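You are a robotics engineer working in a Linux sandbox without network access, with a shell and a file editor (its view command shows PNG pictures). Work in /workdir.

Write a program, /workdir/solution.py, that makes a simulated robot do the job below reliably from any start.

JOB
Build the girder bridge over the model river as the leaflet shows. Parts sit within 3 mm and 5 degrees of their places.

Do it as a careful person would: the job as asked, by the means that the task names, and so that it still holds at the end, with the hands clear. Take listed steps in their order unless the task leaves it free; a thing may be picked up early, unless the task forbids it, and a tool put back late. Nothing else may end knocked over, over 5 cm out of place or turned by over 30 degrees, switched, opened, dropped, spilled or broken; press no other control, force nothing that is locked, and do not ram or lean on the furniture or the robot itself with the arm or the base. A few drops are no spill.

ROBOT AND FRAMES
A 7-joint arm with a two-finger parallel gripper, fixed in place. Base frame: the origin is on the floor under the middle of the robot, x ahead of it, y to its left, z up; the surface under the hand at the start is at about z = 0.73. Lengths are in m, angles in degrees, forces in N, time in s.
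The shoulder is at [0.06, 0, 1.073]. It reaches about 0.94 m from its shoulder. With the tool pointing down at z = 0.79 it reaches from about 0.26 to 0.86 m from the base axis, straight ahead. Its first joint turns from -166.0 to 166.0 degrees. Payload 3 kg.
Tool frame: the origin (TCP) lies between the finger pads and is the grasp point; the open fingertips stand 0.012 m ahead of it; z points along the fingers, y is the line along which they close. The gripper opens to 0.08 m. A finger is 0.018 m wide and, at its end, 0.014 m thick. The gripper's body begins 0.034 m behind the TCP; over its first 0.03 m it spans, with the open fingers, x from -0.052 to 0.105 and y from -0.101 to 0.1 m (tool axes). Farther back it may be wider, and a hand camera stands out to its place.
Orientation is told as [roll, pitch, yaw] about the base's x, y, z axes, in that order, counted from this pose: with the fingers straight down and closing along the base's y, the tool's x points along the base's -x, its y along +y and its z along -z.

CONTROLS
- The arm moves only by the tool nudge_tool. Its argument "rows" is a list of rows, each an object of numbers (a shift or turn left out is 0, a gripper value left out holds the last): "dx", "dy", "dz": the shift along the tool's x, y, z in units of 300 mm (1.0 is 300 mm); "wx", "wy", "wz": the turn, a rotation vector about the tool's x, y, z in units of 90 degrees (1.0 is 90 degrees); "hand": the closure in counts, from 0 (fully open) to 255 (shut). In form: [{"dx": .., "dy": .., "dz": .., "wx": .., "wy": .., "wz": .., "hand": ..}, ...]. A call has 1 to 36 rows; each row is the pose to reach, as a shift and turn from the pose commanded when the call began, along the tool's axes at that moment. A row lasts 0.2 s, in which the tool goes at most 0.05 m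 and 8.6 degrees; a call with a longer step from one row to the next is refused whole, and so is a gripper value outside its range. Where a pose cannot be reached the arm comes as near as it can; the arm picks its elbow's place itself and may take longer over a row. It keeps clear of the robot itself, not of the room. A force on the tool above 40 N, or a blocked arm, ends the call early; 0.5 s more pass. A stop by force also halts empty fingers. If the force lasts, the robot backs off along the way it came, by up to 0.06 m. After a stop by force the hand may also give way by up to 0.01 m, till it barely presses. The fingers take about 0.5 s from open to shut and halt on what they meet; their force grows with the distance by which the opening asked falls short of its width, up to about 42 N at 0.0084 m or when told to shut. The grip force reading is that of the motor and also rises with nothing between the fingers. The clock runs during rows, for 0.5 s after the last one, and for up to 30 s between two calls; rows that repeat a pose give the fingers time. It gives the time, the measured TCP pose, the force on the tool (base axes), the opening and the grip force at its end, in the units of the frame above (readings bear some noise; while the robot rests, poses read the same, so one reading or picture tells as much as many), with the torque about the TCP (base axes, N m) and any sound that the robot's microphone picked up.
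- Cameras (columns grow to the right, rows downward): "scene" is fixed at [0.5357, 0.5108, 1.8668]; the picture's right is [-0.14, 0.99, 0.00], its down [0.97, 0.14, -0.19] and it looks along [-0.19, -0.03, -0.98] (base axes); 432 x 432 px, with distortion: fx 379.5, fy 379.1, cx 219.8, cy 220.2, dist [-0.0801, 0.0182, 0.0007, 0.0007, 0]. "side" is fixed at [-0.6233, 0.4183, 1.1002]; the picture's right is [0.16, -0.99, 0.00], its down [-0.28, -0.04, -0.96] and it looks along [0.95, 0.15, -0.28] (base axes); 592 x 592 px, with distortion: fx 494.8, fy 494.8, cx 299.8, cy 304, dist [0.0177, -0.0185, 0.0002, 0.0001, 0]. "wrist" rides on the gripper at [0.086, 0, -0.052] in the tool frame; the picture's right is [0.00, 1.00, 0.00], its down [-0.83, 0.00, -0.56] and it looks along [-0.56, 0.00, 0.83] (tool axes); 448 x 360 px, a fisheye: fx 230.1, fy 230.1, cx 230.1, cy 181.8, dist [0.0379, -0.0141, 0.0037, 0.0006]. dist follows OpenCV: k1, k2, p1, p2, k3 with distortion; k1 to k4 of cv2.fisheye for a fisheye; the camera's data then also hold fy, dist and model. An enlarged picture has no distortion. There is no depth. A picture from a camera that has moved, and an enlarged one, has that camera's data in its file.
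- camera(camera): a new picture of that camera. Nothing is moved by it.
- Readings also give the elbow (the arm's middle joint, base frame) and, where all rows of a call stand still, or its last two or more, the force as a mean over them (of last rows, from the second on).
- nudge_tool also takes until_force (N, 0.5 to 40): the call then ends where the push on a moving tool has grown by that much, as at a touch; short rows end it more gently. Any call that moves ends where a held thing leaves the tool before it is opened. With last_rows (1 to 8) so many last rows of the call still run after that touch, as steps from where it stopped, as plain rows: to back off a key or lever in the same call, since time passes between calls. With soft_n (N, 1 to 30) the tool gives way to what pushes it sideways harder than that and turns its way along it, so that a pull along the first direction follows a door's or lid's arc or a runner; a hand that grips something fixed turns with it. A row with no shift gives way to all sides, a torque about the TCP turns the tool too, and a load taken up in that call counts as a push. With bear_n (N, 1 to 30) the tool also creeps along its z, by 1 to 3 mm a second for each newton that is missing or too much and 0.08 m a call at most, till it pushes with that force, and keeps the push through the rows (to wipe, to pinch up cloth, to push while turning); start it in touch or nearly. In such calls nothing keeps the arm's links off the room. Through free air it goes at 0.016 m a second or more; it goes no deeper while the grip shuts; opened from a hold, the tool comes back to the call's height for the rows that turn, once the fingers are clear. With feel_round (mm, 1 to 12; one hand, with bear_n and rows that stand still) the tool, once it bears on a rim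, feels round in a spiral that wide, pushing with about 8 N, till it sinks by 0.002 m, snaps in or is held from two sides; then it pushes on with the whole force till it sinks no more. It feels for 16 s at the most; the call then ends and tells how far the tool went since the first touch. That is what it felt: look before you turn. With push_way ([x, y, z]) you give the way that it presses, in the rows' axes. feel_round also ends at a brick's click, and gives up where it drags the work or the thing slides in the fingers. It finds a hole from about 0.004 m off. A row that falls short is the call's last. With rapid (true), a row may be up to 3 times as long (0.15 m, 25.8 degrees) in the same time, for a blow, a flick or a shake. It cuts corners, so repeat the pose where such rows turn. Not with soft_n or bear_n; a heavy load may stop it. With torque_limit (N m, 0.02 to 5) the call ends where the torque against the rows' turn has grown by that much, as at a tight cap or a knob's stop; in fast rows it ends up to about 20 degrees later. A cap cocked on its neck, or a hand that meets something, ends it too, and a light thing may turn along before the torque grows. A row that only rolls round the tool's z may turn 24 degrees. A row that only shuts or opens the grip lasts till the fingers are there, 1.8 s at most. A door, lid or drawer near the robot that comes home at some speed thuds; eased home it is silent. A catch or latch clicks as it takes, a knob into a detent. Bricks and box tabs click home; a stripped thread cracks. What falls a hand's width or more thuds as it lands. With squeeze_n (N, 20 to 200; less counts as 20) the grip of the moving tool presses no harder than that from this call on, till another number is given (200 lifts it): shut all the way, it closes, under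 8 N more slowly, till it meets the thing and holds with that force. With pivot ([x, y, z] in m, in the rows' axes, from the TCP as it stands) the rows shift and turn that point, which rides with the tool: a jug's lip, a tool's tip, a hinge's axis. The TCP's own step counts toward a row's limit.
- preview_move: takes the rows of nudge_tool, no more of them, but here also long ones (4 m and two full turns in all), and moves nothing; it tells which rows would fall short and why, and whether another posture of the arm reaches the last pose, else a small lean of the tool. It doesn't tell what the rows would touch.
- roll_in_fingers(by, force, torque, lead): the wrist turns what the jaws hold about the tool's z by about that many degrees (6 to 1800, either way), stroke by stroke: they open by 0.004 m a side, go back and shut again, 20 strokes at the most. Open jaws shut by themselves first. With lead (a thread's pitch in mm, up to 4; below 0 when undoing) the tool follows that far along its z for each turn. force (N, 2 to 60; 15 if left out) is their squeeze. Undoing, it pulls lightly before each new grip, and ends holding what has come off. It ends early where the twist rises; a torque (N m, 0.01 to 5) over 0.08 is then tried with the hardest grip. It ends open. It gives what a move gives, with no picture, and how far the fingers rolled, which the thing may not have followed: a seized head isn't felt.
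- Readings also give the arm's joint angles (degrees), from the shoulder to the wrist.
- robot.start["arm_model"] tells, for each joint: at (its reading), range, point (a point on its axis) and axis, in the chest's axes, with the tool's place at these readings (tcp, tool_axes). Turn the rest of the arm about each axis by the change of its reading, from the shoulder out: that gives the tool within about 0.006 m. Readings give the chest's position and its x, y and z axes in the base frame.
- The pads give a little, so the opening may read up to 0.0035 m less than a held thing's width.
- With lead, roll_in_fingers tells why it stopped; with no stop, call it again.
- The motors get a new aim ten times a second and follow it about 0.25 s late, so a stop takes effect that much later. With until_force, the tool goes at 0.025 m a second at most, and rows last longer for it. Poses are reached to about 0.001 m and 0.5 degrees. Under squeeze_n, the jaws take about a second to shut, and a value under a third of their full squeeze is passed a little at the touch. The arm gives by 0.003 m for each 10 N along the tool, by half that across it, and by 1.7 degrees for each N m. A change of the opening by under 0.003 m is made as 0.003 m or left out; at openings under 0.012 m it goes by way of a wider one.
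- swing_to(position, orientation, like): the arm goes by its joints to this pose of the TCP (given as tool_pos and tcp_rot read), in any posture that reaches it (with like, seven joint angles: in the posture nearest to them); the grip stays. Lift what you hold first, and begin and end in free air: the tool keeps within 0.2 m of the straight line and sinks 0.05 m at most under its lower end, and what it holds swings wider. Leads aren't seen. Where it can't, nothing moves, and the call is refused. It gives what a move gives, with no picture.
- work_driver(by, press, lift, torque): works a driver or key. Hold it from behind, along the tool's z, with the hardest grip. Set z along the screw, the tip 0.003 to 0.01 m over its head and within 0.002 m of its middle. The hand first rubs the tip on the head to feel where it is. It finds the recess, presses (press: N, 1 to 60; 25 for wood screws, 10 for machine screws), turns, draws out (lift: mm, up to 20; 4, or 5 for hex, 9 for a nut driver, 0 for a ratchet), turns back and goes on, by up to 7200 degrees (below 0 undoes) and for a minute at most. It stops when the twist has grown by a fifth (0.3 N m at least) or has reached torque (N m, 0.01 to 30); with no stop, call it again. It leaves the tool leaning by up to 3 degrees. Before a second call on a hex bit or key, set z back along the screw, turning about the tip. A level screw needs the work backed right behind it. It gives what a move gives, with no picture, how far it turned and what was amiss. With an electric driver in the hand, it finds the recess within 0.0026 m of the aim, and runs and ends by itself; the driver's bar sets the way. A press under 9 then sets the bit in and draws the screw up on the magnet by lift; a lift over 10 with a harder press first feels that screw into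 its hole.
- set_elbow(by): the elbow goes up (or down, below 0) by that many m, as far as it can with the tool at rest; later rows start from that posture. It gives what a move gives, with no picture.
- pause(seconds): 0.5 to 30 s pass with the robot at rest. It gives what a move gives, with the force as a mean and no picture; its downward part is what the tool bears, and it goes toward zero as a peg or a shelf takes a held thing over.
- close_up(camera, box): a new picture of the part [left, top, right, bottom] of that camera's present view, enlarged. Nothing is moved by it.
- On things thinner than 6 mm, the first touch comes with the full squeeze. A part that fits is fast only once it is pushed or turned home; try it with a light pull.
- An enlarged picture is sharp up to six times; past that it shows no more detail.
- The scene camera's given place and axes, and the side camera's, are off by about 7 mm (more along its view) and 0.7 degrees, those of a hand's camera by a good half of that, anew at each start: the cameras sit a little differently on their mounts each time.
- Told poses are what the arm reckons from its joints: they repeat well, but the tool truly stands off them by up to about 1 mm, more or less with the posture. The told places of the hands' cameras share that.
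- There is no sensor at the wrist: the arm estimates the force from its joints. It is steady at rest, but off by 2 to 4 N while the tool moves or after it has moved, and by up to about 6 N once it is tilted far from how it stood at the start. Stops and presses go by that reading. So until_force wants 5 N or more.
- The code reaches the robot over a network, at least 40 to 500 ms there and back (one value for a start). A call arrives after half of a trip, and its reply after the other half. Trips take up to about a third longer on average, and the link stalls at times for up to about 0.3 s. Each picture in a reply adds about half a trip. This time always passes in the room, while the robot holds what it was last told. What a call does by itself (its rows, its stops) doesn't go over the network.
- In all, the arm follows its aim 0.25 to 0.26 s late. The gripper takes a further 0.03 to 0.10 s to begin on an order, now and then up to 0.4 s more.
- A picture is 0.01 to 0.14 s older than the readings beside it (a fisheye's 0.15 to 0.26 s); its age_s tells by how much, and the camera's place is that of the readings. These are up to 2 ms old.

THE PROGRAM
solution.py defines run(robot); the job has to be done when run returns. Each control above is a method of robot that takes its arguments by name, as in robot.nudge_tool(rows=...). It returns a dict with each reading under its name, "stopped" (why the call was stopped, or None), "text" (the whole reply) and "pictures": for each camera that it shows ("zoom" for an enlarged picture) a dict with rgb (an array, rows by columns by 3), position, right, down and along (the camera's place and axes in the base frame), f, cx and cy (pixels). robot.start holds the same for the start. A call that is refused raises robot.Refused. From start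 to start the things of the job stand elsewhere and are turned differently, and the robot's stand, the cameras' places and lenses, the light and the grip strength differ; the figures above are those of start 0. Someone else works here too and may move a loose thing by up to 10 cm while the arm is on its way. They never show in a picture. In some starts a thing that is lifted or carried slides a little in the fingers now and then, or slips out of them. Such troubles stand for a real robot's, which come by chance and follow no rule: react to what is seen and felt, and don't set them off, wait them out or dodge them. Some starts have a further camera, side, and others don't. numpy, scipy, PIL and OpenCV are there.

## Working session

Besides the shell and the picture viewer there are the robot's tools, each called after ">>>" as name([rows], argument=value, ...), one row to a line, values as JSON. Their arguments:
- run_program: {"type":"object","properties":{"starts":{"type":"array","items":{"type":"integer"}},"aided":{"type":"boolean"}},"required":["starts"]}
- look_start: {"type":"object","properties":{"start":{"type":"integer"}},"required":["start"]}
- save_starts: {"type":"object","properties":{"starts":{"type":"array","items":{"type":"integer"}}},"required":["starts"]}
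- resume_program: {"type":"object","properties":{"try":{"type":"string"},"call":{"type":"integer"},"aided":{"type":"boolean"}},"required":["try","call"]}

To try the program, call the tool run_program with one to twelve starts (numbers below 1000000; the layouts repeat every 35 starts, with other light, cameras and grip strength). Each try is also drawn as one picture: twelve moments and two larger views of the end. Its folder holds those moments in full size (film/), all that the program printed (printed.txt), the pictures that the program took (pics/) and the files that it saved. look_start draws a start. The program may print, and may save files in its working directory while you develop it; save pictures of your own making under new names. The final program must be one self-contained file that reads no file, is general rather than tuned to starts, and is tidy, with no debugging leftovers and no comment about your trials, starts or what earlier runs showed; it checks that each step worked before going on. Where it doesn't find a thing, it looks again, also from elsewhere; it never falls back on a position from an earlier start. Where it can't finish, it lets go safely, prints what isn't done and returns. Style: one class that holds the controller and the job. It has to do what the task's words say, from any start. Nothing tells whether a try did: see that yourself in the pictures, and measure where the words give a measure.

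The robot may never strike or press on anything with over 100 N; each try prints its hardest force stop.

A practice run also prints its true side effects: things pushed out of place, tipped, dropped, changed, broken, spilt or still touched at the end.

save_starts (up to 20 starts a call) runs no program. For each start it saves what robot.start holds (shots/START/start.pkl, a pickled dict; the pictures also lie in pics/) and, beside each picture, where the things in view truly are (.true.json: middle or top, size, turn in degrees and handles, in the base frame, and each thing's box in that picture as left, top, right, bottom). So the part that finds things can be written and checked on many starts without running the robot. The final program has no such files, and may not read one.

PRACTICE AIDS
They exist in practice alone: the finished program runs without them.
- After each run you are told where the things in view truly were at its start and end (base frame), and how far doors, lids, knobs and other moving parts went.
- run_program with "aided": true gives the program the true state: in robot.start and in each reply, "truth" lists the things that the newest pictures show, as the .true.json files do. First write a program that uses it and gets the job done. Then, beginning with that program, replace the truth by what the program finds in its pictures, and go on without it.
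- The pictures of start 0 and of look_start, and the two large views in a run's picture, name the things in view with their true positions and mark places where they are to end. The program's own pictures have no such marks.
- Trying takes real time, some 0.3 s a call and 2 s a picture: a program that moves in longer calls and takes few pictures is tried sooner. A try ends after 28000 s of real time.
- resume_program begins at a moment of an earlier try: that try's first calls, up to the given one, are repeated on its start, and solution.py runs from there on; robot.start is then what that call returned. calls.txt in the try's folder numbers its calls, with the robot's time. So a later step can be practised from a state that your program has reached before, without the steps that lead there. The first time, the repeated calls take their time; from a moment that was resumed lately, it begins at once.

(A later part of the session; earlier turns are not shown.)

```bash
cd /workdir && cat src/c_vision.py
```

```text
# ---------------------------------------------------------------- seeing

OPPONENT = np.array([[0.33, 0.34, 0.33], [1.2, -1.2, 0], [0.5, 0.5, -1.0]], np.float32)


def camera_of(picture):
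    axes = Rotation.from_matrix(np.array([picture[k] for k in ('right', 'down', 'along')]).T).as_matrix()
    return frame(np.multiply(picture['position'], 1000), axes)


def make_view(picture, mount=np.eye(4)):
    """A pinhole picture with its camera (corrected by 'mount'), its colour slopes and its tints."""
    told = camera_of(picture)
    rgb = picture['rgb'].astype(np.float32)
    fine, soft = (cv2.GaussianBlur(rgb, (0, 0), sigma) for sigma in (0.7, 2.0))
    red, green, blue = np.log(fine + 8).transpose(2, 0, 1)
    tints = np.dstack([red - green, blue - green, green])
    wood = tints[(red - green > 0.05) & (red - green < 0.5) & (blue - green < -0.22)]
    tints -= np.median(wood, axis=0) if len(wood) > 2000 else (0.18, -0.36, 4.8)
    return Record(told=told, camera=told @ mount, f=picture['f'], centre=np.array([picture['cx'], picture['cy']]),
                  size=len(rgb), light=soft + 14, tints=tints, hand=[], maps={},
                  du=cv2.Sobel(fine, -1, 1, 0) / 8, dv=cv2.Sobel(fine, -1, 0, 1) / 8)


def project(view, points):
    """Pixels and depths of points given in the base frame."""
    local = (points - view.camera[:3, 3]) @ view.camera[:3, :3]
    depth = np.maximum(local[..., 2], 1.0)
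    return local[..., :2] / depth[..., None] * view.f + view.centre, depth


def sample(image, pixels):
    grid = pixels.reshape(len(pixels), -1, 2).astype(np.float32)
    values = cv2.remap(image, grid, None, cv2.INTER_LINEAR, borderMode=cv2.BORDER_CONSTANT)
    return values.reshape(pixels.shape[:-1] + image.shape[2:])


def hidden(points, eye, things):
    """Which points lie behind one of the things, (shape, pose) pairs, as seen from the eye."""
    covered = np.zeros(len(points), bool)
    for shape, pose in things:
        local, source = apply(inv(pose), points), apply(inv(pose), eye)
        rays = unit(local - source)
        to_middle = shape.middle - source
        aside = np.linalg.norm(np.cross(rays, to_middle), axis=1)
        near = np.flatnonzero(~covered & (aside < np.linalg.norm(shape.high - shape.middle)))
        normals, bounds = shape.planes[..., :3].reshape(-1, 3), shape.planes[..., 3].ravel() - 0.08
        rate = normals @ (source - local[near]).T + 1e-9
        reach = ((bounds[:, None] - normals @ local[near].T) / rate).reshape(len(shape.planes), 10, -1)
        entering = rate.reshape(reach.shape) < 0
        enter, leave = np.where(entering, reach, 0).max(1), np.where(entering, 1, reach).min(1)
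        covered[near] = (enter < leave).any(0)
    return covered


def in_sight(view, points, things):
    pixels, depth = project(view, points)
    seen = (depth > 20) & (pixels > 3).all(1) & (pixels < view.size - 4).all(1)
    seen[seen] = ~hidden(points[seen], view.camera[:3, 3], things + view.hand)
    return seen


def likeness(tints, tint):
    """1 where the colour lies in the tint's range, fading to 0 outside it."""
    low, high = np.array(tint, np.float32).T
    outside = np.maximum(np.maximum(low - tints, tints - high), 0)
    return np.exp(-(outside ** 2).sum(-1) / 0.05 ** 2)


def evidence(contrast):
    return contrast ** 2 / (contrast ** 2 + 0.05 ** 2)


def find_edges(view, pixels, normals, spread):
    """Looks along the normals for edges; gives the likely offset to one, and the belief in it."""
    pitch = 0.5 if spread < 3 else 1.0
    count = int((2.5 * spread + 1) / pitch) + 1
    offsets = np.arange(-count, count + 1) * pitch
    lines = pixels[:, None] + offsets[:, None] * normals[:, None]
    du, dv, light = (sample(image, lines) for image in (view.du, view.dv, view.light))
    nu, nv = normals.T[..., None, None].astype(np.float32)
    across, along = du * nu + dv * nv, dv * nu - du * nv
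    height = np.linalg.norm(across @ OPPONENT.T, axis=2)
    before, here, after = height[:, :-2], height[:, 1:-1], height[:, 2:]
    peak = (here > before) & (here >= after)
    place = offsets[1:-1] + peak * pitch * 0.5 * (before - after) / np.minimum(before + after - 2 * here, -1e-6)
    contrast = [np.linalg.norm(slope / (light + 1) @ OPPONENT.T, axis=2)[:, 1:-1] for slope in (across, along)]
    weight = peak * evidence(np.maximum(contrast[0] - contrast[1], 0)) * np.exp(-0.5 * (place / spread) ** 2)
    total = weight.sum(1)
    return (weight ** 2 * place).sum(1) / ((weight ** 2).sum(1) + 1e-9), np.minimum(total, weight.max(1))


def visible_edges(view, shape, pose, others):
    points, ways = apply(pose, shape.points), shape.ways @ pose[:3, :3].T
    sideways = np.linalg.norm(np.cross(ways, unit(points - view.camera[:3, 3])), axis=1) > 0.2
    return np.flatnonzero(sideways & in_sight(view, points, [(shape, pose), *others]))


def edge_equations(view, points, ways, about, spread):
    """Pixel offsets of edge points, their weights, and how they change with a step of the
    thing (along the axes of the pose 'about') and with a step of the camera."""
    pixels, depth = project(view, points)
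    normals = unit((project(view, points + 0.1 * ways)[0] - pixels) @ [[0, 1], [-1, 0]])
    width = np.clip(spread * view.f / np.median(depth), 1.0, 14.0)
    offsets, belief = find_edges(view, pixels, normals, width)
    lean = -((pixels - view.centre) * normals).sum(1, keepdims=True)
    slope = np.hstack([view.f * normals, lean]) / depth[:, None] @ view.camera[:3, :3].T
    rates = []
    for pose in (about, view.camera):
        twist = np.radians(np.cross(points - pose[:3, 3], slope))
        rates.append(np.hstack([slope @ pose[:3, :3], twist @ pose[:3, :3]]))
    return offsets, belief, width, np.hstack([rates[0], -rates[1]])


def fit(shape, pose, views, doubt, spread=3.0, axes=None, others=(), mount_doubt=None):
    """Moves a shape until its edges lie on those of the pictures.

    'pose' is where it is expected and 'doubt' by how much that may be off (three shifts and
    three turns along 'axes', the base's if left out). 'spread' is how far to look for the
    edges. With 'mount_doubt', the camera's place on the hand is corrected in the same fit.
    The result's match tells how well its edges show on average, and its support how much
    more they show in sum than edges would by chance.
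    """
    about = frame(apply(pose, shape.middle)) if axes is None else axes
    mount = inv(views[0].told) @ views[0].camera
    stiffness = np.r_[doubt, mount_doubt if mount_doubt else [1e-6] * 6] ** -2.0
    state = np.zeros(12)
    spreads = np.r_[np.geomspace(spread, 0.3, max(2, int(2.5 * np.log2(spread / 0.3)))), 0.3, 0.3]
    for turn_number, spread in enumerate(spreads):
        moved = about @ pose_of(state[:6])
        now = moved @ inv(about) @ pose
        if turn_number in (0, len(spreads) // 2):
            chosen = [visible_edges(view, shape, now, others) for view in views]
        matrix, vector, beliefs = np.diag(stiffness), -stiffness * state, [np.zeros(0)]
        for view, index in zip(views, chosen):
            if mount_doubt:
                view.camera = view.told @ mount @ pose_of(state[6:])
            if len(index):
                offsets, belief, width, rates = edge_equations(
                    view, apply(now, shape.points[index]), shape.ways[index] @ now[:3, :3].T,
                    frame(moved[:3, 3], about[:3, :3]), spread)
                weights = belief * min(1, 80 / len(index)) / (0.25 + 0.15 * width ** 2)
                matrix += rates.T * weights @ rates
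                vector += rates.T @ (weights * offsets)
                beliefs.append(belief)
        state += np.linalg.solve(matrix, vector)
    beliefs = np.concatenate(beliefs)
    return Record(shape=shape, pose=about @ pose_of(state[:6]) @ inv(about) @ pose, count=len(beliefs),
                  match=beliefs.sum() / (len(beliefs) + 1), support=(beliefs - 0.25).sum() / len(shape.points),
                  mount=mount @ pose_of(state[6:]))


def top_and_ring(shape, pose):
    """Points on the coloured faces that look up, and points in a ring just around them."""
    top = shape.skin[shape.normals @ pose[2, :3] > 0.4]
    up = (abs(pose[2, :3]) / (shape.high - shape.low)).argmax()
    shares = np.array([s for s in product(np.linspace(-1, 1, 5), repeat=3) if s[up] == 0 and max(np.abs(s)) == 1])
    ring = shape.middle + shares * (shape.high - shape.middle + 6)
    ring[:, up] = top[:, up].mean() if len(top) else 0
    return apply(pose, top), apply(pose, ring)


def colour_match(view, shape, pose, others=()):
    """How well the shape's tint shows on it and not around it, where no other thing accounts for it."""
    eye, alike, means = view.camera[:3, 3], [thing for thing in others if thing[0].tint is shape.tint], []
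    for points in top_and_ring(shape, pose):
        points = points[in_sight(view, points, [(shape, pose), *others])]
        weights = 1 - 0.8 * hidden(3 * points - 2 * eye, eye, alike)
        tints = sample(view.tints, project(view, points)[0]) if len(points) else np.zeros((0, 3))
        means.append(weights @ likeness(tints, shape.tint) / max(len(points), 1))
    return means[0] - 0.6 * means[1]


def best_fit(shape, starts, views, doubt, spreads=(2,), axes=None, others=()):
    """The best of the fits from several starts, of which the first is the expected pose.

    Its score tells how well its edges and its colour show; its merit, by which rival fits
    are ranked, also counts how many edges it accounts for.
    """
    results = [fit(shape, start, views, doubt, spread, axes, others) for start, spread in product(starts, spreads)]
    for result in results:
        result.colour = np.mean([colour_match(view, shape, result.pose, others) for view in views])
        result.score = result.match * result.colour
        result.merit = result.support / len(views) * (0.3 + max(result.colour, 0))
    return max(results, key=lambda result: result.merit * (1 - 0.008 * sum(gap(result.pose, starts[0]))))


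def resting(shape, roll, pitch, height):
    """The pose of a shape that is rolled and pitched, with its lowest point at a height over the origin."""
    tipped = turn(Y, pitch) @ turn(X, roll)
    return shift(*-apply(tipped, shape.middle)[:2], height - apply(tipped, shape.vertices)[..., 2].min()) @ tipped


def plan_maps(view, grid, level):
    """The picture laid out on a level grid: edge evidence in eight directions, and the tints."""
    key = (level, grid.shape, *grid[0, 0], *grid[1, 1])
    if key not in view.maps:
        fine = cv2.resize(grid, None, fx=2, fy=2)
        pixels = project(view, np.dstack([fine, np.full(fine.shape[:2], level)]))[0].astype(np.float32)
        du, dv = (sample(slope / view.light @ OPPONENT.T, pixels) for slope in (view.du, view.dv))
        uu, uv, vv = ((a * b).sum(2) for a, b in ((du, du), (du, dv), (dv, dv)))
        east, north = (np.gradient(pixels, axis=k) for k in (1, 0))
        edges = []
        for angle in np.arange(8, dtype=np.float32) * np.pi / 8:
            u, v = unit(np.cos(angle) * east + np.sin(angle) * north).transpose(2, 0, 1)
            along = u * u * uu + 2 * u * v * uv + v * v * vv
            contrast = np.maximum(np.sqrt(abs(uu + vv - along)) - np.sqrt(abs(along)), 0)
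            edges.append(cv2.GaussianBlur(cv2.dilate(evidence(contrast), None), (0, 0), 1.0)[::2, ::2])
        view.maps[key] = (255 * np.array(edges)).astype(np.uint8), sample(view.tints, pixels[::2, ::2]).astype(np.float16)
    return view.maps[key]


def sweep(views, shape, rest, centre, reach, cell, count):
    """Tries a resting shape at every place and heading around a centre; gives the likeliest, with their votes."""
    points, ways = apply(rest, shape.points), shape.ways @ rest[:3, :3].T
    seen = ~hidden(points, np.array([0, 0, TABLE + 500]), [(shape, rest)]) & (abs(ways[:, 2]) < 0.6)
    choose = np.random.default_rng(0).permutation
    index = choose(np.flatnonzero(seen))[:80]
    top, ring = top_and_ring(shape, rest)
    top = choose(top)[:24]
    points, angles = np.vstack([points[index], top, ring]), heading(ways[index].T)
    weights = np.r_[[1 / len(index)] * len(index), [0.8 / max(len(top), 1)] * len(top), [-0.4 / len(ring)] * len(ring)]
    levels = np.round(points[:, 2] / (4 * cell)) * 4 * cell
    radius = np.linalg.norm(points[:, :2], axis=1).max()
    margin, size = 50 * int(np.ceil(radius / cell / 50 + 0.02)), 2 * int(reach / cell) + 1
    line = (np.arange(size + 2 * margin) - size // 2 - margin) * float(cell)
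    grid = np.stack(np.meshgrid(centre[0] + line, centre[1] + line), axis=2)
    layers = {}
    for level in set(levels):
        edges, tints = zip(*[plan_maps(view, grid, level) for view in views])
        colours = [likeness(tint.astype(np.float32), shape.tint) for tint in tints]
        layers[level] = [*np.mean(edges, axis=0, dtype=np.float32) / 255, np.mean(colours, axis=0)]
    best, best_yaw = np.zeros((2, size, size), np.float32)
    for yaw in np.arange(0, 180 if abs(rest[2, 2]) > 0.999 and not shape.middle[1] else 360, 115 * cell / radius):
        cells = np.round(apply(turn(Z, yaw), points)[:, :2] / cell).astype(int) + margin
        kinds = np.r_[np.round((angles + yaw) / 22.5).astype(int) % 8, [8] * (len(top) + len(ring))]
        total = np.zeros((size, size), np.float32)
        for (i, j), level, kind, weight in zip(cells, levels, kinds, weights):
            cv2.scaleAdd(layers[level][kind][j:j + size, i:i + size], weight, total, total)
        best_yaw[total > best] = yaw
        np.maximum(best, total, out=best)
    found = []
    for _ in range(count):
        j, i = np.unravel_index(best.argmax(), best.shape)
        found.append((best[j, i], shift(*grid[j + margin, i + margin]) @ turn(Z, best_yaw[j, i]) @ rest))
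        cv2.circle(best, (int(i), int(j)), 6, 0, -1)
    return found


def detect(views, shape, rests, centre, reach, cell=2.5, count=4, doubt=(10, 10, 6, 8, 8, 10), others=()):
    """Fits of the shape in pictures, the best first."""
    guesses = [guess for rest in rests for guess in sweep(views, shape, rest, centre, reach, cell, count)]
    poses = []
    for vote, pose in sorted(guesses, key=lambda guess: -guess[0]):
        rivals = sum(np.linalg.norm(apply(pose, shape.middle) - apply(other, shape.middle)) < 25 for other in poses)
        if vote > 0.6 and rivals < 4 and len(poses) < 4 * count:
            poses.append(pose)
    results = [best_fit(shape, [pose], views, doubt, (0.6 * cell, 1.6 * cell), others=others) for pose in poses]
    return sorted(results, key=lambda result: -result.merit)


def find_wall(view, board, side):
    """Where a wall meets the table beside a board (side: +1 or -1 along its x), or None."""
    best, wall = 0.6, None
    distances, along = np.arange(130, 600, 2.0), np.arange(-250, 151, 20.0)
    points = np.stack(np.broadcast_arrays(along[None] * -side, distances[:, None], 0.0), axis=2).reshape(-1, 3)
    for angle in range(-20, 21):
        axes = board @ turn(Z, angle - 90 * side)
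        spots = apply(axes, points)
        seen = in_sight(view, spots, []).reshape(len(distances), -1)
        tints = sample(view.tints, project(view, spots)[0][None])[0]
        grey = ((tints[:, 0] < -0.06) & (tints[:, 1] > 0.12)).reshape(seen.shape) & seen
        for k in range(5, len(distances) - 40):
            beyond = grey[k:k + 40].sum() / (seen[k:k + 40].sum() + 30)
            step = (grey[k:k + 4].sum() - grey[k - 4:k].sum()) / (seen[k:k + 4].sum() + 5)
            if beyond > 0.8 and step > best:
                best, wall = step, axes @ shift(0, distances[k] - 1, 0)
    return wall
```

```bash
cd /workdir && cat src/d_plan.py
```

```text
# ---------------------------------------------------------------- the hand and its room

TOOL_DOWN = np.diag([-1.0, 1.0, -1.0])
CAMERA = np.array([86.0, 0.0, -52.0])
FINGERTIP, PAD_HALF = 12.0, 9.0


@cache
def make_hand(opening, with_camera=True):
    """The hand in the tool's frame, with the clearance that each of its blocks should keep."""
    inner = opening / 2
    fingers = mirrored(block(PAD_HALF, (inner, inner + 14), (-6.5, FINGERTIP)),
                       block(10.5, (inner + 1, inner + 20), (-15, -6.5)),
                       block(10.5, (inner + 3, inner + 27), (-34, -15)))
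    body = [block(21, 101, (-100, -34)), block((-54, -21), 30, (-86, -48))]
    if with_camera:
        body += [block((76, 113), 13, (-88, -52)), block((21, 80), 13, (-105, -70)),
                 block(50, 100, (-150, -100)), block(62, 62, (-270, -150))]
    hand = make_solid(fingers + body)
    hand.margins = np.array([0.7] * 2 + [2.0] * 4 + [7.0] * len(body))
    return hand


def boxes_of(things):
    """Centres, axes and half sizes of the blocks of (solid, pose) pairs."""
    return (np.vstack([apply(pose, (solid.lows + solid.highs) / 2) for solid, pose in things]),
            np.array([pose[:3, :3] for solid, pose in things for _ in solid.lows]),
            np.vstack([(solid.highs - solid.lows) / 2 for solid, _ in things]))


def clearance(boxes, obstacles, enough=40.0):
    """For each box, its distance from the nearest obstacle (at least); negative where they overlap."""
    offsets = np.einsum('bki,abk->abi', obstacles[1], boxes[0][:, None] - obstacles[0])
    rough = np.linalg.norm(np.maximum(abs(offsets) - obstacles[2], 0), axis=2)
    a, b = np.nonzero(rough - np.linalg.norm(boxes[2], axis=1)[:, None] < enough)
    axes = np.einsum('nki,nkj->nij', obstacles[1][b], boxes[1][a])
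    own = np.broadcast_to(np.eye(3), axes.shape)
    other = axes.transpose(0, 2, 1)
    crossed = np.cross(own[:, :, None], other[:, None]).reshape(-1, 9, 3)
    ways = np.concatenate([own, other, unit(crossed + 1e-6)], axis=1)
    apart = (abs(ways @ offsets[a, b, :, None]) - abs(ways) @ obstacles[2][b, :, None]
             - abs(ways @ axes) @ boxes[2][a, :, None]).max((1, 2), initial=-np.inf)
    nearest = np.full(len(boxes[0]), enough)
    np.minimum.at(nearest, a, apart)
    return nearest


def room(hand, tools, obstacles):
    """How much more than its margins the hand keeps from the obstacles at these poses."""
    spare = clearance(boxes_of([(hand, tool) for tool in tools]), obstacles)
    return (spare.reshape(len(tools), -1) - hand.margins).min()


def overlap(first, second):
    return -clearance(boxes_of([first]), boxes_of([second])).min()


def twist_of(tools):
    """The wrist's twist against the arm, for one tool pose or many."""
    axes = (tools[..., :3, :3] @ TOOL_DOWN).T
    yaw = heading((axes[0, 0] + axes[1, 1], axes[0, 1] - axes[1, 0]))
    return wrap(heading((tools[..., :3, 3] - SHOULDER).T) - yaw + 45).T - 45


def posture(tool):
    """Splits a tool pose into its place, the wrist's twist and the tool's lean."""
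    upright = tool_at(np.r_[tool[:3, 3], twist_of(tool), 0, 0, 0])
    return np.r_[tool[:3, 3], twist_of(tool), TOOL_DOWN @ step_of(inv(upright) @ tool)[3:]]


def tool_at(values):
    """The inverse of posture()."""
    yaw = heading(values[:3] - SHOULDER) - values[3]
    return frame(values[:3]) @ turn(Z, yaw) @ turn(values[4:]) @ frame(axes=TOOL_DOWN)


def strain(tools):
    """A cost for nearing the limits of the arm; infinite beyond them."""
    way = tools[..., :3, 2]
    flange = tools[..., :3, 3] - 210 * way - SHOULDER
    stretch = np.linalg.norm(flange - 88 * unit(np.cross(way, np.cross(Z, flange))), axis=-1)
    radius = np.linalg.norm(flange[..., :2], axis=-1)
    twist = abs(twist_of(tools) + 45)
    cost = np.maximum([(stretch - 685) / 12, (280 - radius) / 40, (twist - 110) / 25], 0).sum(0)
    return np.where((stretch > 710) | (radius < 170) | (twist > 150) | (way[..., 2] > -0.45), np.inf, cost)


def blend(start, end, most_shift=45.0, most_turn=8.0, late=0):
    """Poses from one tool pose to another. The wrist turns the way its joint allows, late (1) or early (-1)."""
    first, last = posture(start), posture(end)
    count = 1
    while True:
        poses = [tool_at(first + (last - first) * np.repeat([share, share - late * share * (1 - share)], (3, 4)))
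                 for share in np.linspace(0, 1, count + 1)]
        excess = np.max([np.divide(gap(a, b), (most_shift, most_turn)) for a, b in zip(poses, poses[1:])])
        if excess <= 1:
            return poses[1:]
        count = max(count + 1, int(count * excess))


def rows_of(start, poses):
    """The poses as rows for the arm, with turns that run on past a half turn."""
    rows, last = [], np.zeros(3)
    for pose in poses:
        place, vector = np.split(step_of(inv(start) @ pose), 2)
        last = min(vector, vector - 360 * unit(vector), key=lambda option: np.linalg.norm(option - last))
        rows.append(dict(zip(('dx', 'dy', 'dz', 'wx', 'wy', 'wz'), np.r_[place / 300, last / 90].tolist())))
    return rows


def raised(tool, height):
    """The tool pose that much higher, with the pads staying in their planes."""
    way = Z - tool[2, 1] * tool[:3, 1]
    return frame(way * height / way[2]) @ tool


def backed(tool, distance):
    """The tool pose drawn back along the fingers."""
    return tool @ shift(z=-distance)


def roll_of(pose):
    """How far a part is rolled about its length from standing upright."""
    return heading(pose[2, [2, 1]])


def grasps(shape, roll):
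    """Ways to grip a part that is rolled by this much: their costs, widths and tool poses in its frame.

    At a multiple of 90 degrees the pads lie on its faces; otherwise they pinch two of its edges.
    """
    closing, up = turn(X, roll)[1:3, :3]
    leans = [(pitch, cant, turn(Y, pitch) @ turn(X, cant))
             for pitch in (0, 10, -10, 20, -20, *range(30, 61, 5), *range(-60, -29, 5))
             for cant in ((0,) if roll % 90 else (0, 5, -5, 10, -10))]
    half, options = shape.high[0], []

    def section(x, reach):
        points = shape.vertices[(shape.lows[:, 0] < x + reach) & (shape.highs[:, 0] > x - reach)].reshape(-1, 3)
        return points @ closing, points @ up

    for way, offset in product((1, -1), [x for x in range(-98, 99, 14) if abs(x) <= half - PAD_HALF]):
        along = np.cross(way * closing, -up)
        axes = frame(axes=np.array([along, way * closing, -up]).T)
        spans, heights = section(offset * along[0], PAD_HALF)
        low, high = spans.min(), spans.max()
        sides = heights[spans < low + 0.6], heights[spans > high - 0.6]
        if roll % 90:
            top, depth = min(side.max() for side in sides), 9
        else:
            top, depth = np.concatenate(sides).max(), min(np.ptp(np.concatenate(sides)) - 1.5, 20)
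        if shape is TRACK and roll == 0:
            depth = 6.4
        uneven = np.ptp(section(offset * along[0], 17)[0]) > high - low + 1
        for (pitch, cant, lean), short in product(leans, np.arange(0, min(depth - 2.9, 8), 2.5)):
            drop = FINGERTIP * lean[2, 2] + PAD_HALF * abs(lean[2, 0])
            place = offset * along + closing * (low + high) / 2 + up * (top - depth + short + drop)
            cost = (abs(offset) / 35 + max(pitch, -1.4 * pitch) / (2 * min(depth, 15)) + 6 * short / depth
                    + abs(cant) / 4 + 4 * (uneven and abs(pitch) > 15))
            # The camera has to see the held part well, and of a plain railing also its end.
            cost += max(35 + offset - half, 0) / 8 + 4 * (shape is RAILING and roll == 0 and offset + pitch / 2 < 28)
            options.append((cost, round(high - low, 1), frame(place) @ axes @ lean))
    return [np.array(column) for column in zip(*[option for option in options if option[1] < 72])]
```

```bash
cd /workdir && sed -n 1,400p src/e_main.py
```

```text
# ---------------------------------------------------------------- the job

def across(x, z):
    return shift(x, 0, z) @ turn(Z, 90)


# The leaflet's steps: each part with its place on the base and the depth to which it engages.
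STEPS = [Record(shape=shape, place=place, depth=depth) for shape, places, depth in (
    (PIER, [across(x, 15) for x in (-85, 85)], 9),
    (CAP, [across(x, 61) for x in (-85, 85)], 9),
    (GIRDER, [shift(0, y, 65) for y in (-30, 30)], 13),
    (BEAM, [across(x, 90) for x in (-96, 96, -32, 32)], 13),
    (TRACK, [shift(0, 0, 99)], 11),
    (RAILING, [shift(0, y, 100) for y in (-45, 45)], 10)) for place in places]
KINDS = (PIER, CAP, GIRDER, BEAM, TRACK, RAILING)
HALF_TURNS = (np.eye(4), turn(Z, 180))
HOLDERS = {GIRDER.name: shift(0, 116, 8), RAILING.name: shift(0, 74, 9)}

# Parts of the wrist camera's view.
WIDE, MIDDLE, NEAR = [30, 10, 430, 300], [110, 10, 350, 250], [70, 10, 390, 290]
# Doubts: shifts along and turns about three axes.
ON_TABLE = (20, 20, 0.5, 0.1, 0.1, 10)
LYING = (10, 10, 3, 4, 4, 10)
UNMOVED = (1.5, 1.5, 1, 0.7, 0.7, 0.7)
IN_FINGERS = (4, 0.5, 2, 0.4, 3, 0.4)

SAFE_LEVEL = TABLE + 75
TOPS = TABLE + np.array([0.4, 8.4, 15.4])
TOUCH = 7.0
MOST_TROUBLES = 14

# Ways for a part to lie: its roll, its pitch and the height of its lowest point over the table.
EVERYDAY_RESTS = [(0, 0, 6), (90, 0, 4), (12, 0, 1), (0, 12, 1)]
FALLEN_RESTS = [*product(range(0, 181, 30), (0, 15, -15, 40, -40), (2, 15)), (0, 90, 6), (0, 70, 4), (90, 70, 4)]
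PERCHED_RESTS = [*product(range(0, 181, 45), (0, 15, -15), range(30, 121, 15)),
                 *product(range(0, 181, 45), (35, -35, 60, -60), (15, 35, 60))]


def board_under(girder):
    """The board that holds a girder along its far side."""
    options = [levelled(girder) @ half @ shift(y=-116) for half in HALF_TURNS]
    return min(options, key=lambda pose: np.linalg.norm(pose[:3, 3] - SHOULDER))


def settled(shape, pose):
    """The pose of a part made level on the top that it seems to rest on, or None if it doesn't."""
    up = np.round(pose[2, :3])
    height = apply(pose, shape.middle)[2] - abs(up) @ (shape.high - shape.middle)
    level = min(TOPS, key=lambda top: abs(top - height))
    if abs(level - height) > 3.5 or unit(up) @ pose[2, :3] < np.cos(np.radians(3.5)) or abs(up).sum() != 1:
        return None
    middle = frame(apply(pose, shape.middle))
    return middle @ shift(z=level - height) @ turn(np.degrees(np.cross(pose[:3, :3] @ up, Z))) @ inv(middle) @ pose


def squared(pose, grasp):
    """A part's pose in the tool's frame once the jaws have squared and centred it."""
    pose = turn(np.degrees(np.cross(pose[:3, :3] @ np.round(grasp[:3, 1]), Y))) @ pose
    return shift(y=-apply(pose, grasp[:3, 3])[1]) @ pose


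class BridgeBuilder:
    """Moves the arm, keeps track of where everything is, and builds the bridge."""

    def __init__(self, robot):
        self.robot = robot
        self.offset = np.eye(4)
        self.note(robot.start)
        self.camera_on_hand = inv(self.tool) @ camera_of(robot.start['pictures']['wrist'])
        self.mount = np.eye(4)
        self.base = None
        self.boards, self.room_things = [], [(TABLE_TOP, shift(z=TABLE))]
        self.loose, self.built, self.pending = [], [], list(STEPS)
        self.held = None
        self.focus = self.tool
        self.failed_grasps = []

    # ------------------------------------------------------------ what is known

    def note(self, reply):
        axes = Rotation.from_euler('xyz', reply['tcp_rot'], degrees=True).as_matrix() @ TOOL_DOWN
        self.tool = frame(np.multiply(reply['tool_pos'], 1000), axes) @ self.offset
        self.opening = reply['width'] * 1000
        self.swivel = abs(reply['joint angles'][2])
        return reply

    def bridge(self):
        if self.base is None:
            return []
        return [(BASE, self.base)] + [(step.shape, self.base @ step.place) for step in self.built]

    def fixtures(self):
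        return self.bridge() + [(BOARD, pose) for pose in self.boards]

    def things(self, but=None):
        """Everything on the table, as (shape, pose) pairs."""
        return self.fixtures() + [(part.shape, part.pose) for part in without(self.loose, but)]

    def obstacles(self, but=None):
        return boxes_of(self.things(but) + self.room_things)

    def missing(self, shape, score=0.0):
        """How many parts of a kind are still needed, and not found with at least this score."""
        return (sum(step.shape is shape for step in self.pending)
                - sum(part.shape is shape and part.score >= score for part in self.loose))

    def missing_kinds(self):
        return [shape for shape in KINDS if self.missing(shape, 0.48) > 0]

    def load(self, tool):
        return [(self.held.shape, tool @ self.held.pose)] if self.held else []

    # ------------------------------------------------------------ moving

    def follow(self, poses, opening=None, **options):
        """Moves the tool through the poses; gives the reason if it was stopped."""
        stopped = None
        while poses and not stopped:
            rows, poses = rows_of(self.tool, poses[:24]), poses[24:]
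            if opening is not None:
                rows[0]['hand'] = float(np.clip(255 * (1 - opening / 80), 0, 255))
            stopped = self.note(self.robot.nudge_tool(rows=rows, **options))['stopped']
            if poses and np.any(np.greater(gap(self.tool, poses[0]), (49, 8.5))):
                poses = blend(self.tool, poses[0]) + poses[1:]
        if self.held and (self.opening < 2.5 or 'left the tool' in (stopped or '')):
            name, self.held, self.focus = self.held.shape.name, None, self.tool
            raise RuntimeError(f'the {name} has slipped from the fingers')
        return stopped

    def go(self, poses, opening=None):
        """A move through free air, which has to arrive."""
        stopped = self.follow(poses + poses[-1:], opening)
        if self.swivel > 30 and not stopped:
            self.note(self.robot.set_elbow(by=0.1))
        if not stopped and 3 < gap(self.tool, poses[-1])[0] < 30:
            stopped = self.follow(blend(self.tool, poses[-1], 15, 4) + poses[-1:])
        distance, angle = gap(self.tool, poses[-1])
        if stopped or distance > 5 or angle > 3:
            raise RuntimeError(stopped or 'the arm fell short of its aim')

    def feel_to(self, tool):
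        """A slow move that ends at a touch; gives the height that was left to go."""
        self.follow(blend(self.tool, tool, 10, 2), until_force=TOUCH)
        return self.tool[2, 3] - tool[2, 3]

    def lowest(self, tool):
        """The height of the lowest point of the hand and of what it holds."""
        centres, axes, halves = boxes_of([(make_hand(self.opening), tool)] + self.load(tool))
        return (centres[:, 2] - (abs(axes[:, 2]) * halves).sum(1)).min()

    def above(self, tool, level=SAFE_LEVEL):
        """The tool pose raised until nothing of the hand or its load is below the level."""
        return raised(tool, max(level - self.lowest(tool), 0))

    def headroom(self, tool, hand, obstacles):
        """How much the tool has to be raised to pass over the things, and what room it lacks even then."""
        margin = 12 + self.held.shape.high[0] / 10 if self.held else 0
        least = max((TABLE + 22 + margin if self.held else SAFE_LEVEL) - self.lowest(tool), 0)
        options = []
        for height in least + np.arange(0, 260, 8):
            pose = raised(tool, height)
            spare = room(hand, [pose], obstacles) - (8 if self.held else 15)
            if self.held:
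                spare = min(spare, clearance(boxes_of(self.load(pose)), obstacles).min() - margin)
            options.append((height, max(-spare, 0)))
            if spare >= 0:
                break
        return min(options, key=lambda option: option[0] / 40 + option[1])

    def travel(self, goal, opening=None):
        """Goes to a pose, or as little above it as the things allow, on a low way that clears them."""
        obstacles, hand = self.obstacles(), make_hand(round(max(self.opening, opening or 0)))
        routes = []
        for late in (0, 1, -1):
            poses = [self.tool] + blend(self.tool, goal, 32, 7.5, late)
            heights, lacks = np.array([self.headroom(pose, hand, obstacles) for pose in poses]).T
            routes.append((lacks.max() + lacks.mean(), poses, heights))
            if lacks.max() < 2:
                break
        _, poses, heights = min(routes, key=lambda route: route[0])
        rank = np.arange(len(poses))
        ramps = heights - 25 * np.maximum(abs(rank - rank[:, None]) - 1, 0)
        corners = [raised(pose, height) for pose, height in zip(poses, ramps.max(1))]
        corners = [self.tool, corners[0], *corners, raised(goal, heights[-1])]
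        self.go([pose for start, end in zip(corners, corners[1:]) for pose in blend(start, end)], opening)

    def reachable(self, tools):
        """Asks the arm whether it could pass through these poses in turn."""
        poses = [pose for start, end in zip([self.tool] + tools, tools) for pose in blend(start, end, 400, 60)]
        return not self.robot.preview_move(rows=rows_of(self.tool, poses)).get('would fall short')

    # ------------------------------------------------------------ looking

    def photograph(self, box):
        view = make_view(self.robot.close_up(camera='wrist', box=box)['pictures']['zoom'], self.mount)
        reading, self.tool = self.tool @ inv(self.offset), view.told @ inv(self.camera_on_hand)
        self.offset = inv(reading) @ self.tool
        view.hand = [(make_hand(self.opening, with_camera=False), self.tool)]
        return view

    def look(self, target, distance, twist=0, lean=0, apart=0):
        """Pictures a point from above: by choice with this twist and lean, and this far from the last viewpoint."""
        obstacles, options = self.obstacles(), []
        for turned, leaned in product((0, 30, -30, 60, -60, 100, -100, 140, -140, 180), (0, 12, -12, 24, -24, 36, 48)):
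            axes = tool_at(np.r_[target, twist + turned, 0, 21 - lean - leaned, 0])[:3, :3]
            tool = frame(target - axes @ (CAMERA + distance * unit(np.array([-0.385, 0, 1]))), axes)
            cramped = max(20 - room(make_hand(80), [tool], obstacles), 0) + max(SAFE_LEVEL - self.lowest(tool), 0)
            alike = max(apart - np.linalg.norm(apply(tool, CAMERA) - apply(self.tool, CAMERA)), 0)
            options.append((strain(tool) + cramped + alike / 15 + abs(turned) / 100 + abs(leaned) / 12, tool))
        for cost, tool in sorted(options, key=lambda option: option[0])[:8]:
            if cost < 25 and self.reachable([tool]):
                self.travel(tool, 80)
                return self.photograph(MIDDLE)
        raise RuntimeError('the camera cannot be brought to look there')

    def look_twice(self, point, distance=400):
        target = np.r_[point[:2], TABLE]
        return [self.look(target, distance, lean=22), self.look(target, distance, apart=0.35 * distance)]

    def look_aside(self, tool, opening=None):
        """A close picture of the place of a grasp, from an angle that shows the flank of the part."""
        obstacles, hand = self.obstacles(), make_hand(80)
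        sides = [self.above(backed(tool @ turn(X, angle), 85)) for angle in (28, -28)]
        self.travel(min(sides, key=lambda pose: strain(pose) - room(hand, [pose], obstacles) / 10), opening)
        return self.photograph(NEAR)

    def overlook(self, point, farthest):
        """A wide picture from high up, taken on the way from the shoulder to a point."""
        toward = (point - SHOULDER) * (1, 1, 0)
        spot = SHOULDER + unit(toward) * min(max(np.linalg.norm(toward) - 20, 400), farthest)
        self.travel(self.above(tool_at(np.r_[spot, 0, 0, 8, 0]), TABLE + 330), 80)
        return self.photograph(WIDE)

    def glances(self, view):
        """A picture, and then as many more to the left and the right as are asked for."""
        ahead = self.tool[:3, 3] - SHOULDER
        yield view
        for angle in (0, 30, -30, 60, -60):
            yield self.overlook(SHOULDER + apply(turn(Z, angle), ahead), 450)

    def find_base(self, first):
        for view in self.glances(first):
            for found in detect([view], BASE, [shift(z=TABLE)], self.tool[:3, 3], 700, 5, doubt=(20, 20, 8, 1, 1, 10)):
                if found.score > (0.2 if self.built else 0.4):
                    halves = [levelled(found.pose) @ half for half in HALF_TURNS]
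                    return min(halves, key=lambda pose: gap(pose, self.tool if self.base is None else self.base)[1])
        raise RuntimeError('the base is nowhere to be seen')

    def find_leaflet(self, view):
        """The leaflet, which leans away from the robot, or None."""
        for found in detect([view], LEAFLET, [shift(z=TABLE) @ LEAFLET_LEAN], self.tool[:3, 3], 800, 8,
                            doubt=(30, 30, 15, 0.5, 0.5, 10)):
            if found.score > 0.3 and found.pose[:2, 1] @ (found.pose[:3, 3] - SHOULDER)[:2] > 0:
                return levelled(found.pose) @ LEAFLET_LEAN
        return None

    def find_boards(self, first):
        """Finds the two boards by the girders that stand along their far sides."""
        for view in self.glances(first):
            for girder in detect([view], GIRDER, [shift(z=TABLE + 8)], self.base[:3, 3], 600, 4, 6, LYING):
                board = board_under(girder.pose)
                if girder.score > 0.15 and all(gap(board, pose)[0] > 250 for pose in self.boards + [self.base]):
                    self.boards.append(board)
            if len(self.boards) >= 2:
                break
        self.boards = sorted(self.boards[:2], key=lambda pose: -heading(pose[:3, 3] - SHOULDER))

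    def survey(self):
        """Finds the base, the leaflet, the boards, the wall and the parts."""
        size = len(self.robot.start['pictures']['scene']['rgb'])
        scene = make_view(self.robot.close_up(camera='scene', box=[0, 0, size, size])['pictures']['zoom'])
        leaflet = self.find_leaflet(scene)
        self.base = self.find_base(scene)
        overview = self.overlook(self.base[:3, 3], 600)
        self.base = self.find_base(overview)
        leaflet = self.find_leaflet(overview) if leaflet is None else leaflet
        if leaflet is not None:
            self.room_things.append((LEAFLET, fit(LEAFLET, leaflet, [overview], (15, 15, 1, 0.5, 0.5, 1.5), 15).pose))
        self.calibrate(overview)
        self.find_boards(overview)
        surveyed = [self.survey_board(index) for index in range(len(self.boards))]
        kinds = self.missing_kinds()
        for views, centre in surveyed:
            self.take_stock(views, centre, 260, kinds, EVERYDAY_RESTS)

    def calibrate(self, overview):
        """Learns how the camera truly sits on the hand, from views of the base with the wrist turned."""
        views = [overview]
        for twist, lean in ((50, 15), (-45, -10), (-135, 20)):
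            views.append(self.look(apply(self.base, BASE.middle), 250, twist, lean))
            for view in views:
                view.camera = view.told @ self.mount
            result = fit(BASE, levelled(self.base), views, ON_TABLE, 8, mount_doubt=(4, 4, 6, 0.5, 0.5, 0.5))
            self.base, self.mount = result.pose, result.mount
        if result.match < 0.3:
            raise RuntimeError('the base looks different from view to view')

    def survey_board(self, index):
        """Measures a board, what stands in its holders and the wall beside it; gives the pictures and their centre."""
        board = self.boards[index]
        centre = apply(board, np.array([0, -30, 0]))
        views = self.look_twice(centre)
        for girder in detect(views, GIRDER, [shift(z=TABLE + 8)], apply(board, 116 * Y), 50, count=1)[:1]:
            board = board_under(girder.pose)
        board = self.boards[index] = fit(BOARD, board, views, (1, 1, 0.3, 0.1, 0.1, 0.3), 1.5).pose
        wall = find_wall(self.photograph(WIDE), board, np.sign(board[:3, 0] @ (board[:3, 3] - self.base[:3, 3])))
        if wall is not None:
            self.room_things.append((WALL, wall))
        self.take_stock(views, centre, 260)
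        return views, centre

    def take_stock(self, views, centre, reach, kinds=(), rests=()):
        """Brings the list of loose parts up to date with pictures of the things around a centre."""
        fixtures, found = self.fixtures(), []
        for part in self.loose:
            again = best_fit(part.shape, [part.pose], views, UNMOVED, others=fixtures)
            found.append(again if np.linalg.norm(part.pose[:2, 3] - centre[:2]) < reach and again.count > 60 else part)
        for shape, board in product((GIRDER, RAILING), self.boards):
            part = best_fit(shape, [board @ HOLDERS[shape.name]], views, UNMOVED, others=fixtures)
            if part.score > 0.2 and part.count > 150:
                part.score, part.merit = part.score + 0.3, part.merit + 0.05
                found.append(part)
        for shape in kinds:
            poses = [resting(shape, roll, pitch, TABLE + height) for roll, pitch, height in rests]
            found += detect(views, shape, poses, centre, reach, others=fixtures)
        if kinds and self.pending:
            step = self.pending[0]
            starts = [self.base @ step.place @ shift(x, 0, 3) for x in (0, 9, -9, 18, -18)]
            found.append(best_fit(step.shape, starts, views, LYING, (2, 5), others=fixtures))
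        self.loose = []
        for part in sorted(found, key=lambda part: -part.merit):
            contact = clearance(boxes_of([(part.shape, part.pose)]), self.obstacles()).min()
            sunk = part.shape.name in HOLDERS and any(gap(part.pose, board @ HOLDERS[part.shape.name])[0] < 8
                                                      for board in self.boards)
            if part.score > 0.26 and self.missing(part.shape) > 0 and (sunk or -4.5 < contact < 5) and all(
                    gap(part.pose, other.pose)[0] > 8 for other in self.loose if other.shape is part.shape):
                self.loose.append(part)

    def search(self, shape):
        """Looks for a part that is missing: where the hand last worked, then all over the table."""
        toward = self.base[:3, 3] - SHOULDER
        spots = [pose[:3, 3] for pose in [self.focus, *self.boards, self.base]]
        for spot in spots + [SHOULDER + apply(turn(Z, angle), toward) for angle in (25, -25, 55, -55)]:
            self.rescan(spot, 200)
            if any(part.shape is shape for part in self.loose):
                return
        raise RuntimeError(f'no {shape.name} is to be seen')

    def rescan(self, spot, reach):
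        """Looks again at the things around a spot, where parts may have come to lie in any way."""
        views = self.look_twice(spot, 340)
        at_bridge = np.linalg.norm(spot[:2] - self.base[:2, 3]) < 240
        if at_bridge:
            self.inspect(views)
        self.take_stock(views, spot, reach)
        for rests in (EVERYDAY_RESTS, FALLEN_RESTS, PERCHED_RESTS)[:3 if at_bridge else 2]:
            self.take_stock(views, spot, reach, self.missing_kinds(), rests)

    def check_base(self, views):
        """Measures where the base stands, by all that is built on it."""
        whole = assembly([(BASE, np.eye(4))] + [(step.shape, step.place) for step in self.built])
        result = fit(whole, levelled(self.base), views, ON_TABLE, 1.5, others=self.load(self.tool))
        if result.match > 0.3:
            self.base = result.pose
        return result.match > 0.3

    def sits_right(self, step, views):
        """Whether the pictures show a part in the place of this step; None if they don't show the place."""
        expected = self.base @ step.place
        others = [thing for thing in self.bridge() if gap(thing[1], expected)[0] > 1]
        steps = [(0, 0, 0), (0, 0, 4)] + [(x, 0, 2) for x in (6, -6, 12, -12, 18, -18)]
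        result = best_fit(step.shape, [expected @ shift(*step) for step in steps], views, (2, 2, 2, 2, 2, 2),
                          axes=expected, others=others)
        if result.count < 60:
            return None
        errors = apply(result.pose, step.shape.vertices) - apply(expected, step.shape.vertices)
        return bool(np.linalg.norm(errors, axis=2).max() < 4.2 and np.linalg.norm(errors.mean((0, 1))) < 2.8
                    and result.match > (0.3 if result.colour > 0.3 else 0.5))

    def inspect(self, views):
        """Checks the base and the parts that nothing covers; those that don't sit right are to be built in again."""
        if not self.check_base(views):
            self.base = self.find_base(self.overlook(self.base[:3, 3], 600))
            self.check_base(views)
        uppermost = max(self.built, key=lambda step: step.place[2, 3], default=None)
        for step in self.built:
            if (step.shape is uppermost.shape or step.shape is TRACK) and self.sits_right(step, views) is False:
                self.built = without(self.built, step)
        self.pending = [step for step in STEPS if all(step is not done for done in self.built)]
        if self.pending and self.sits_right(self.pending[0], views):
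            self.built.append(self.pending.pop(0))

    # ------------------------------------------------------------ planning

    def plans(self, part, goals, options, extras=0):
        """Grasps, out of these options, that take a part from where it lies to one of the goals; the best first."""
        if not goals or not options:
            return []
        around, elsewhere = self.obstacles(), self.obstacles(part)
        grasp_costs, widths, poses = options
```

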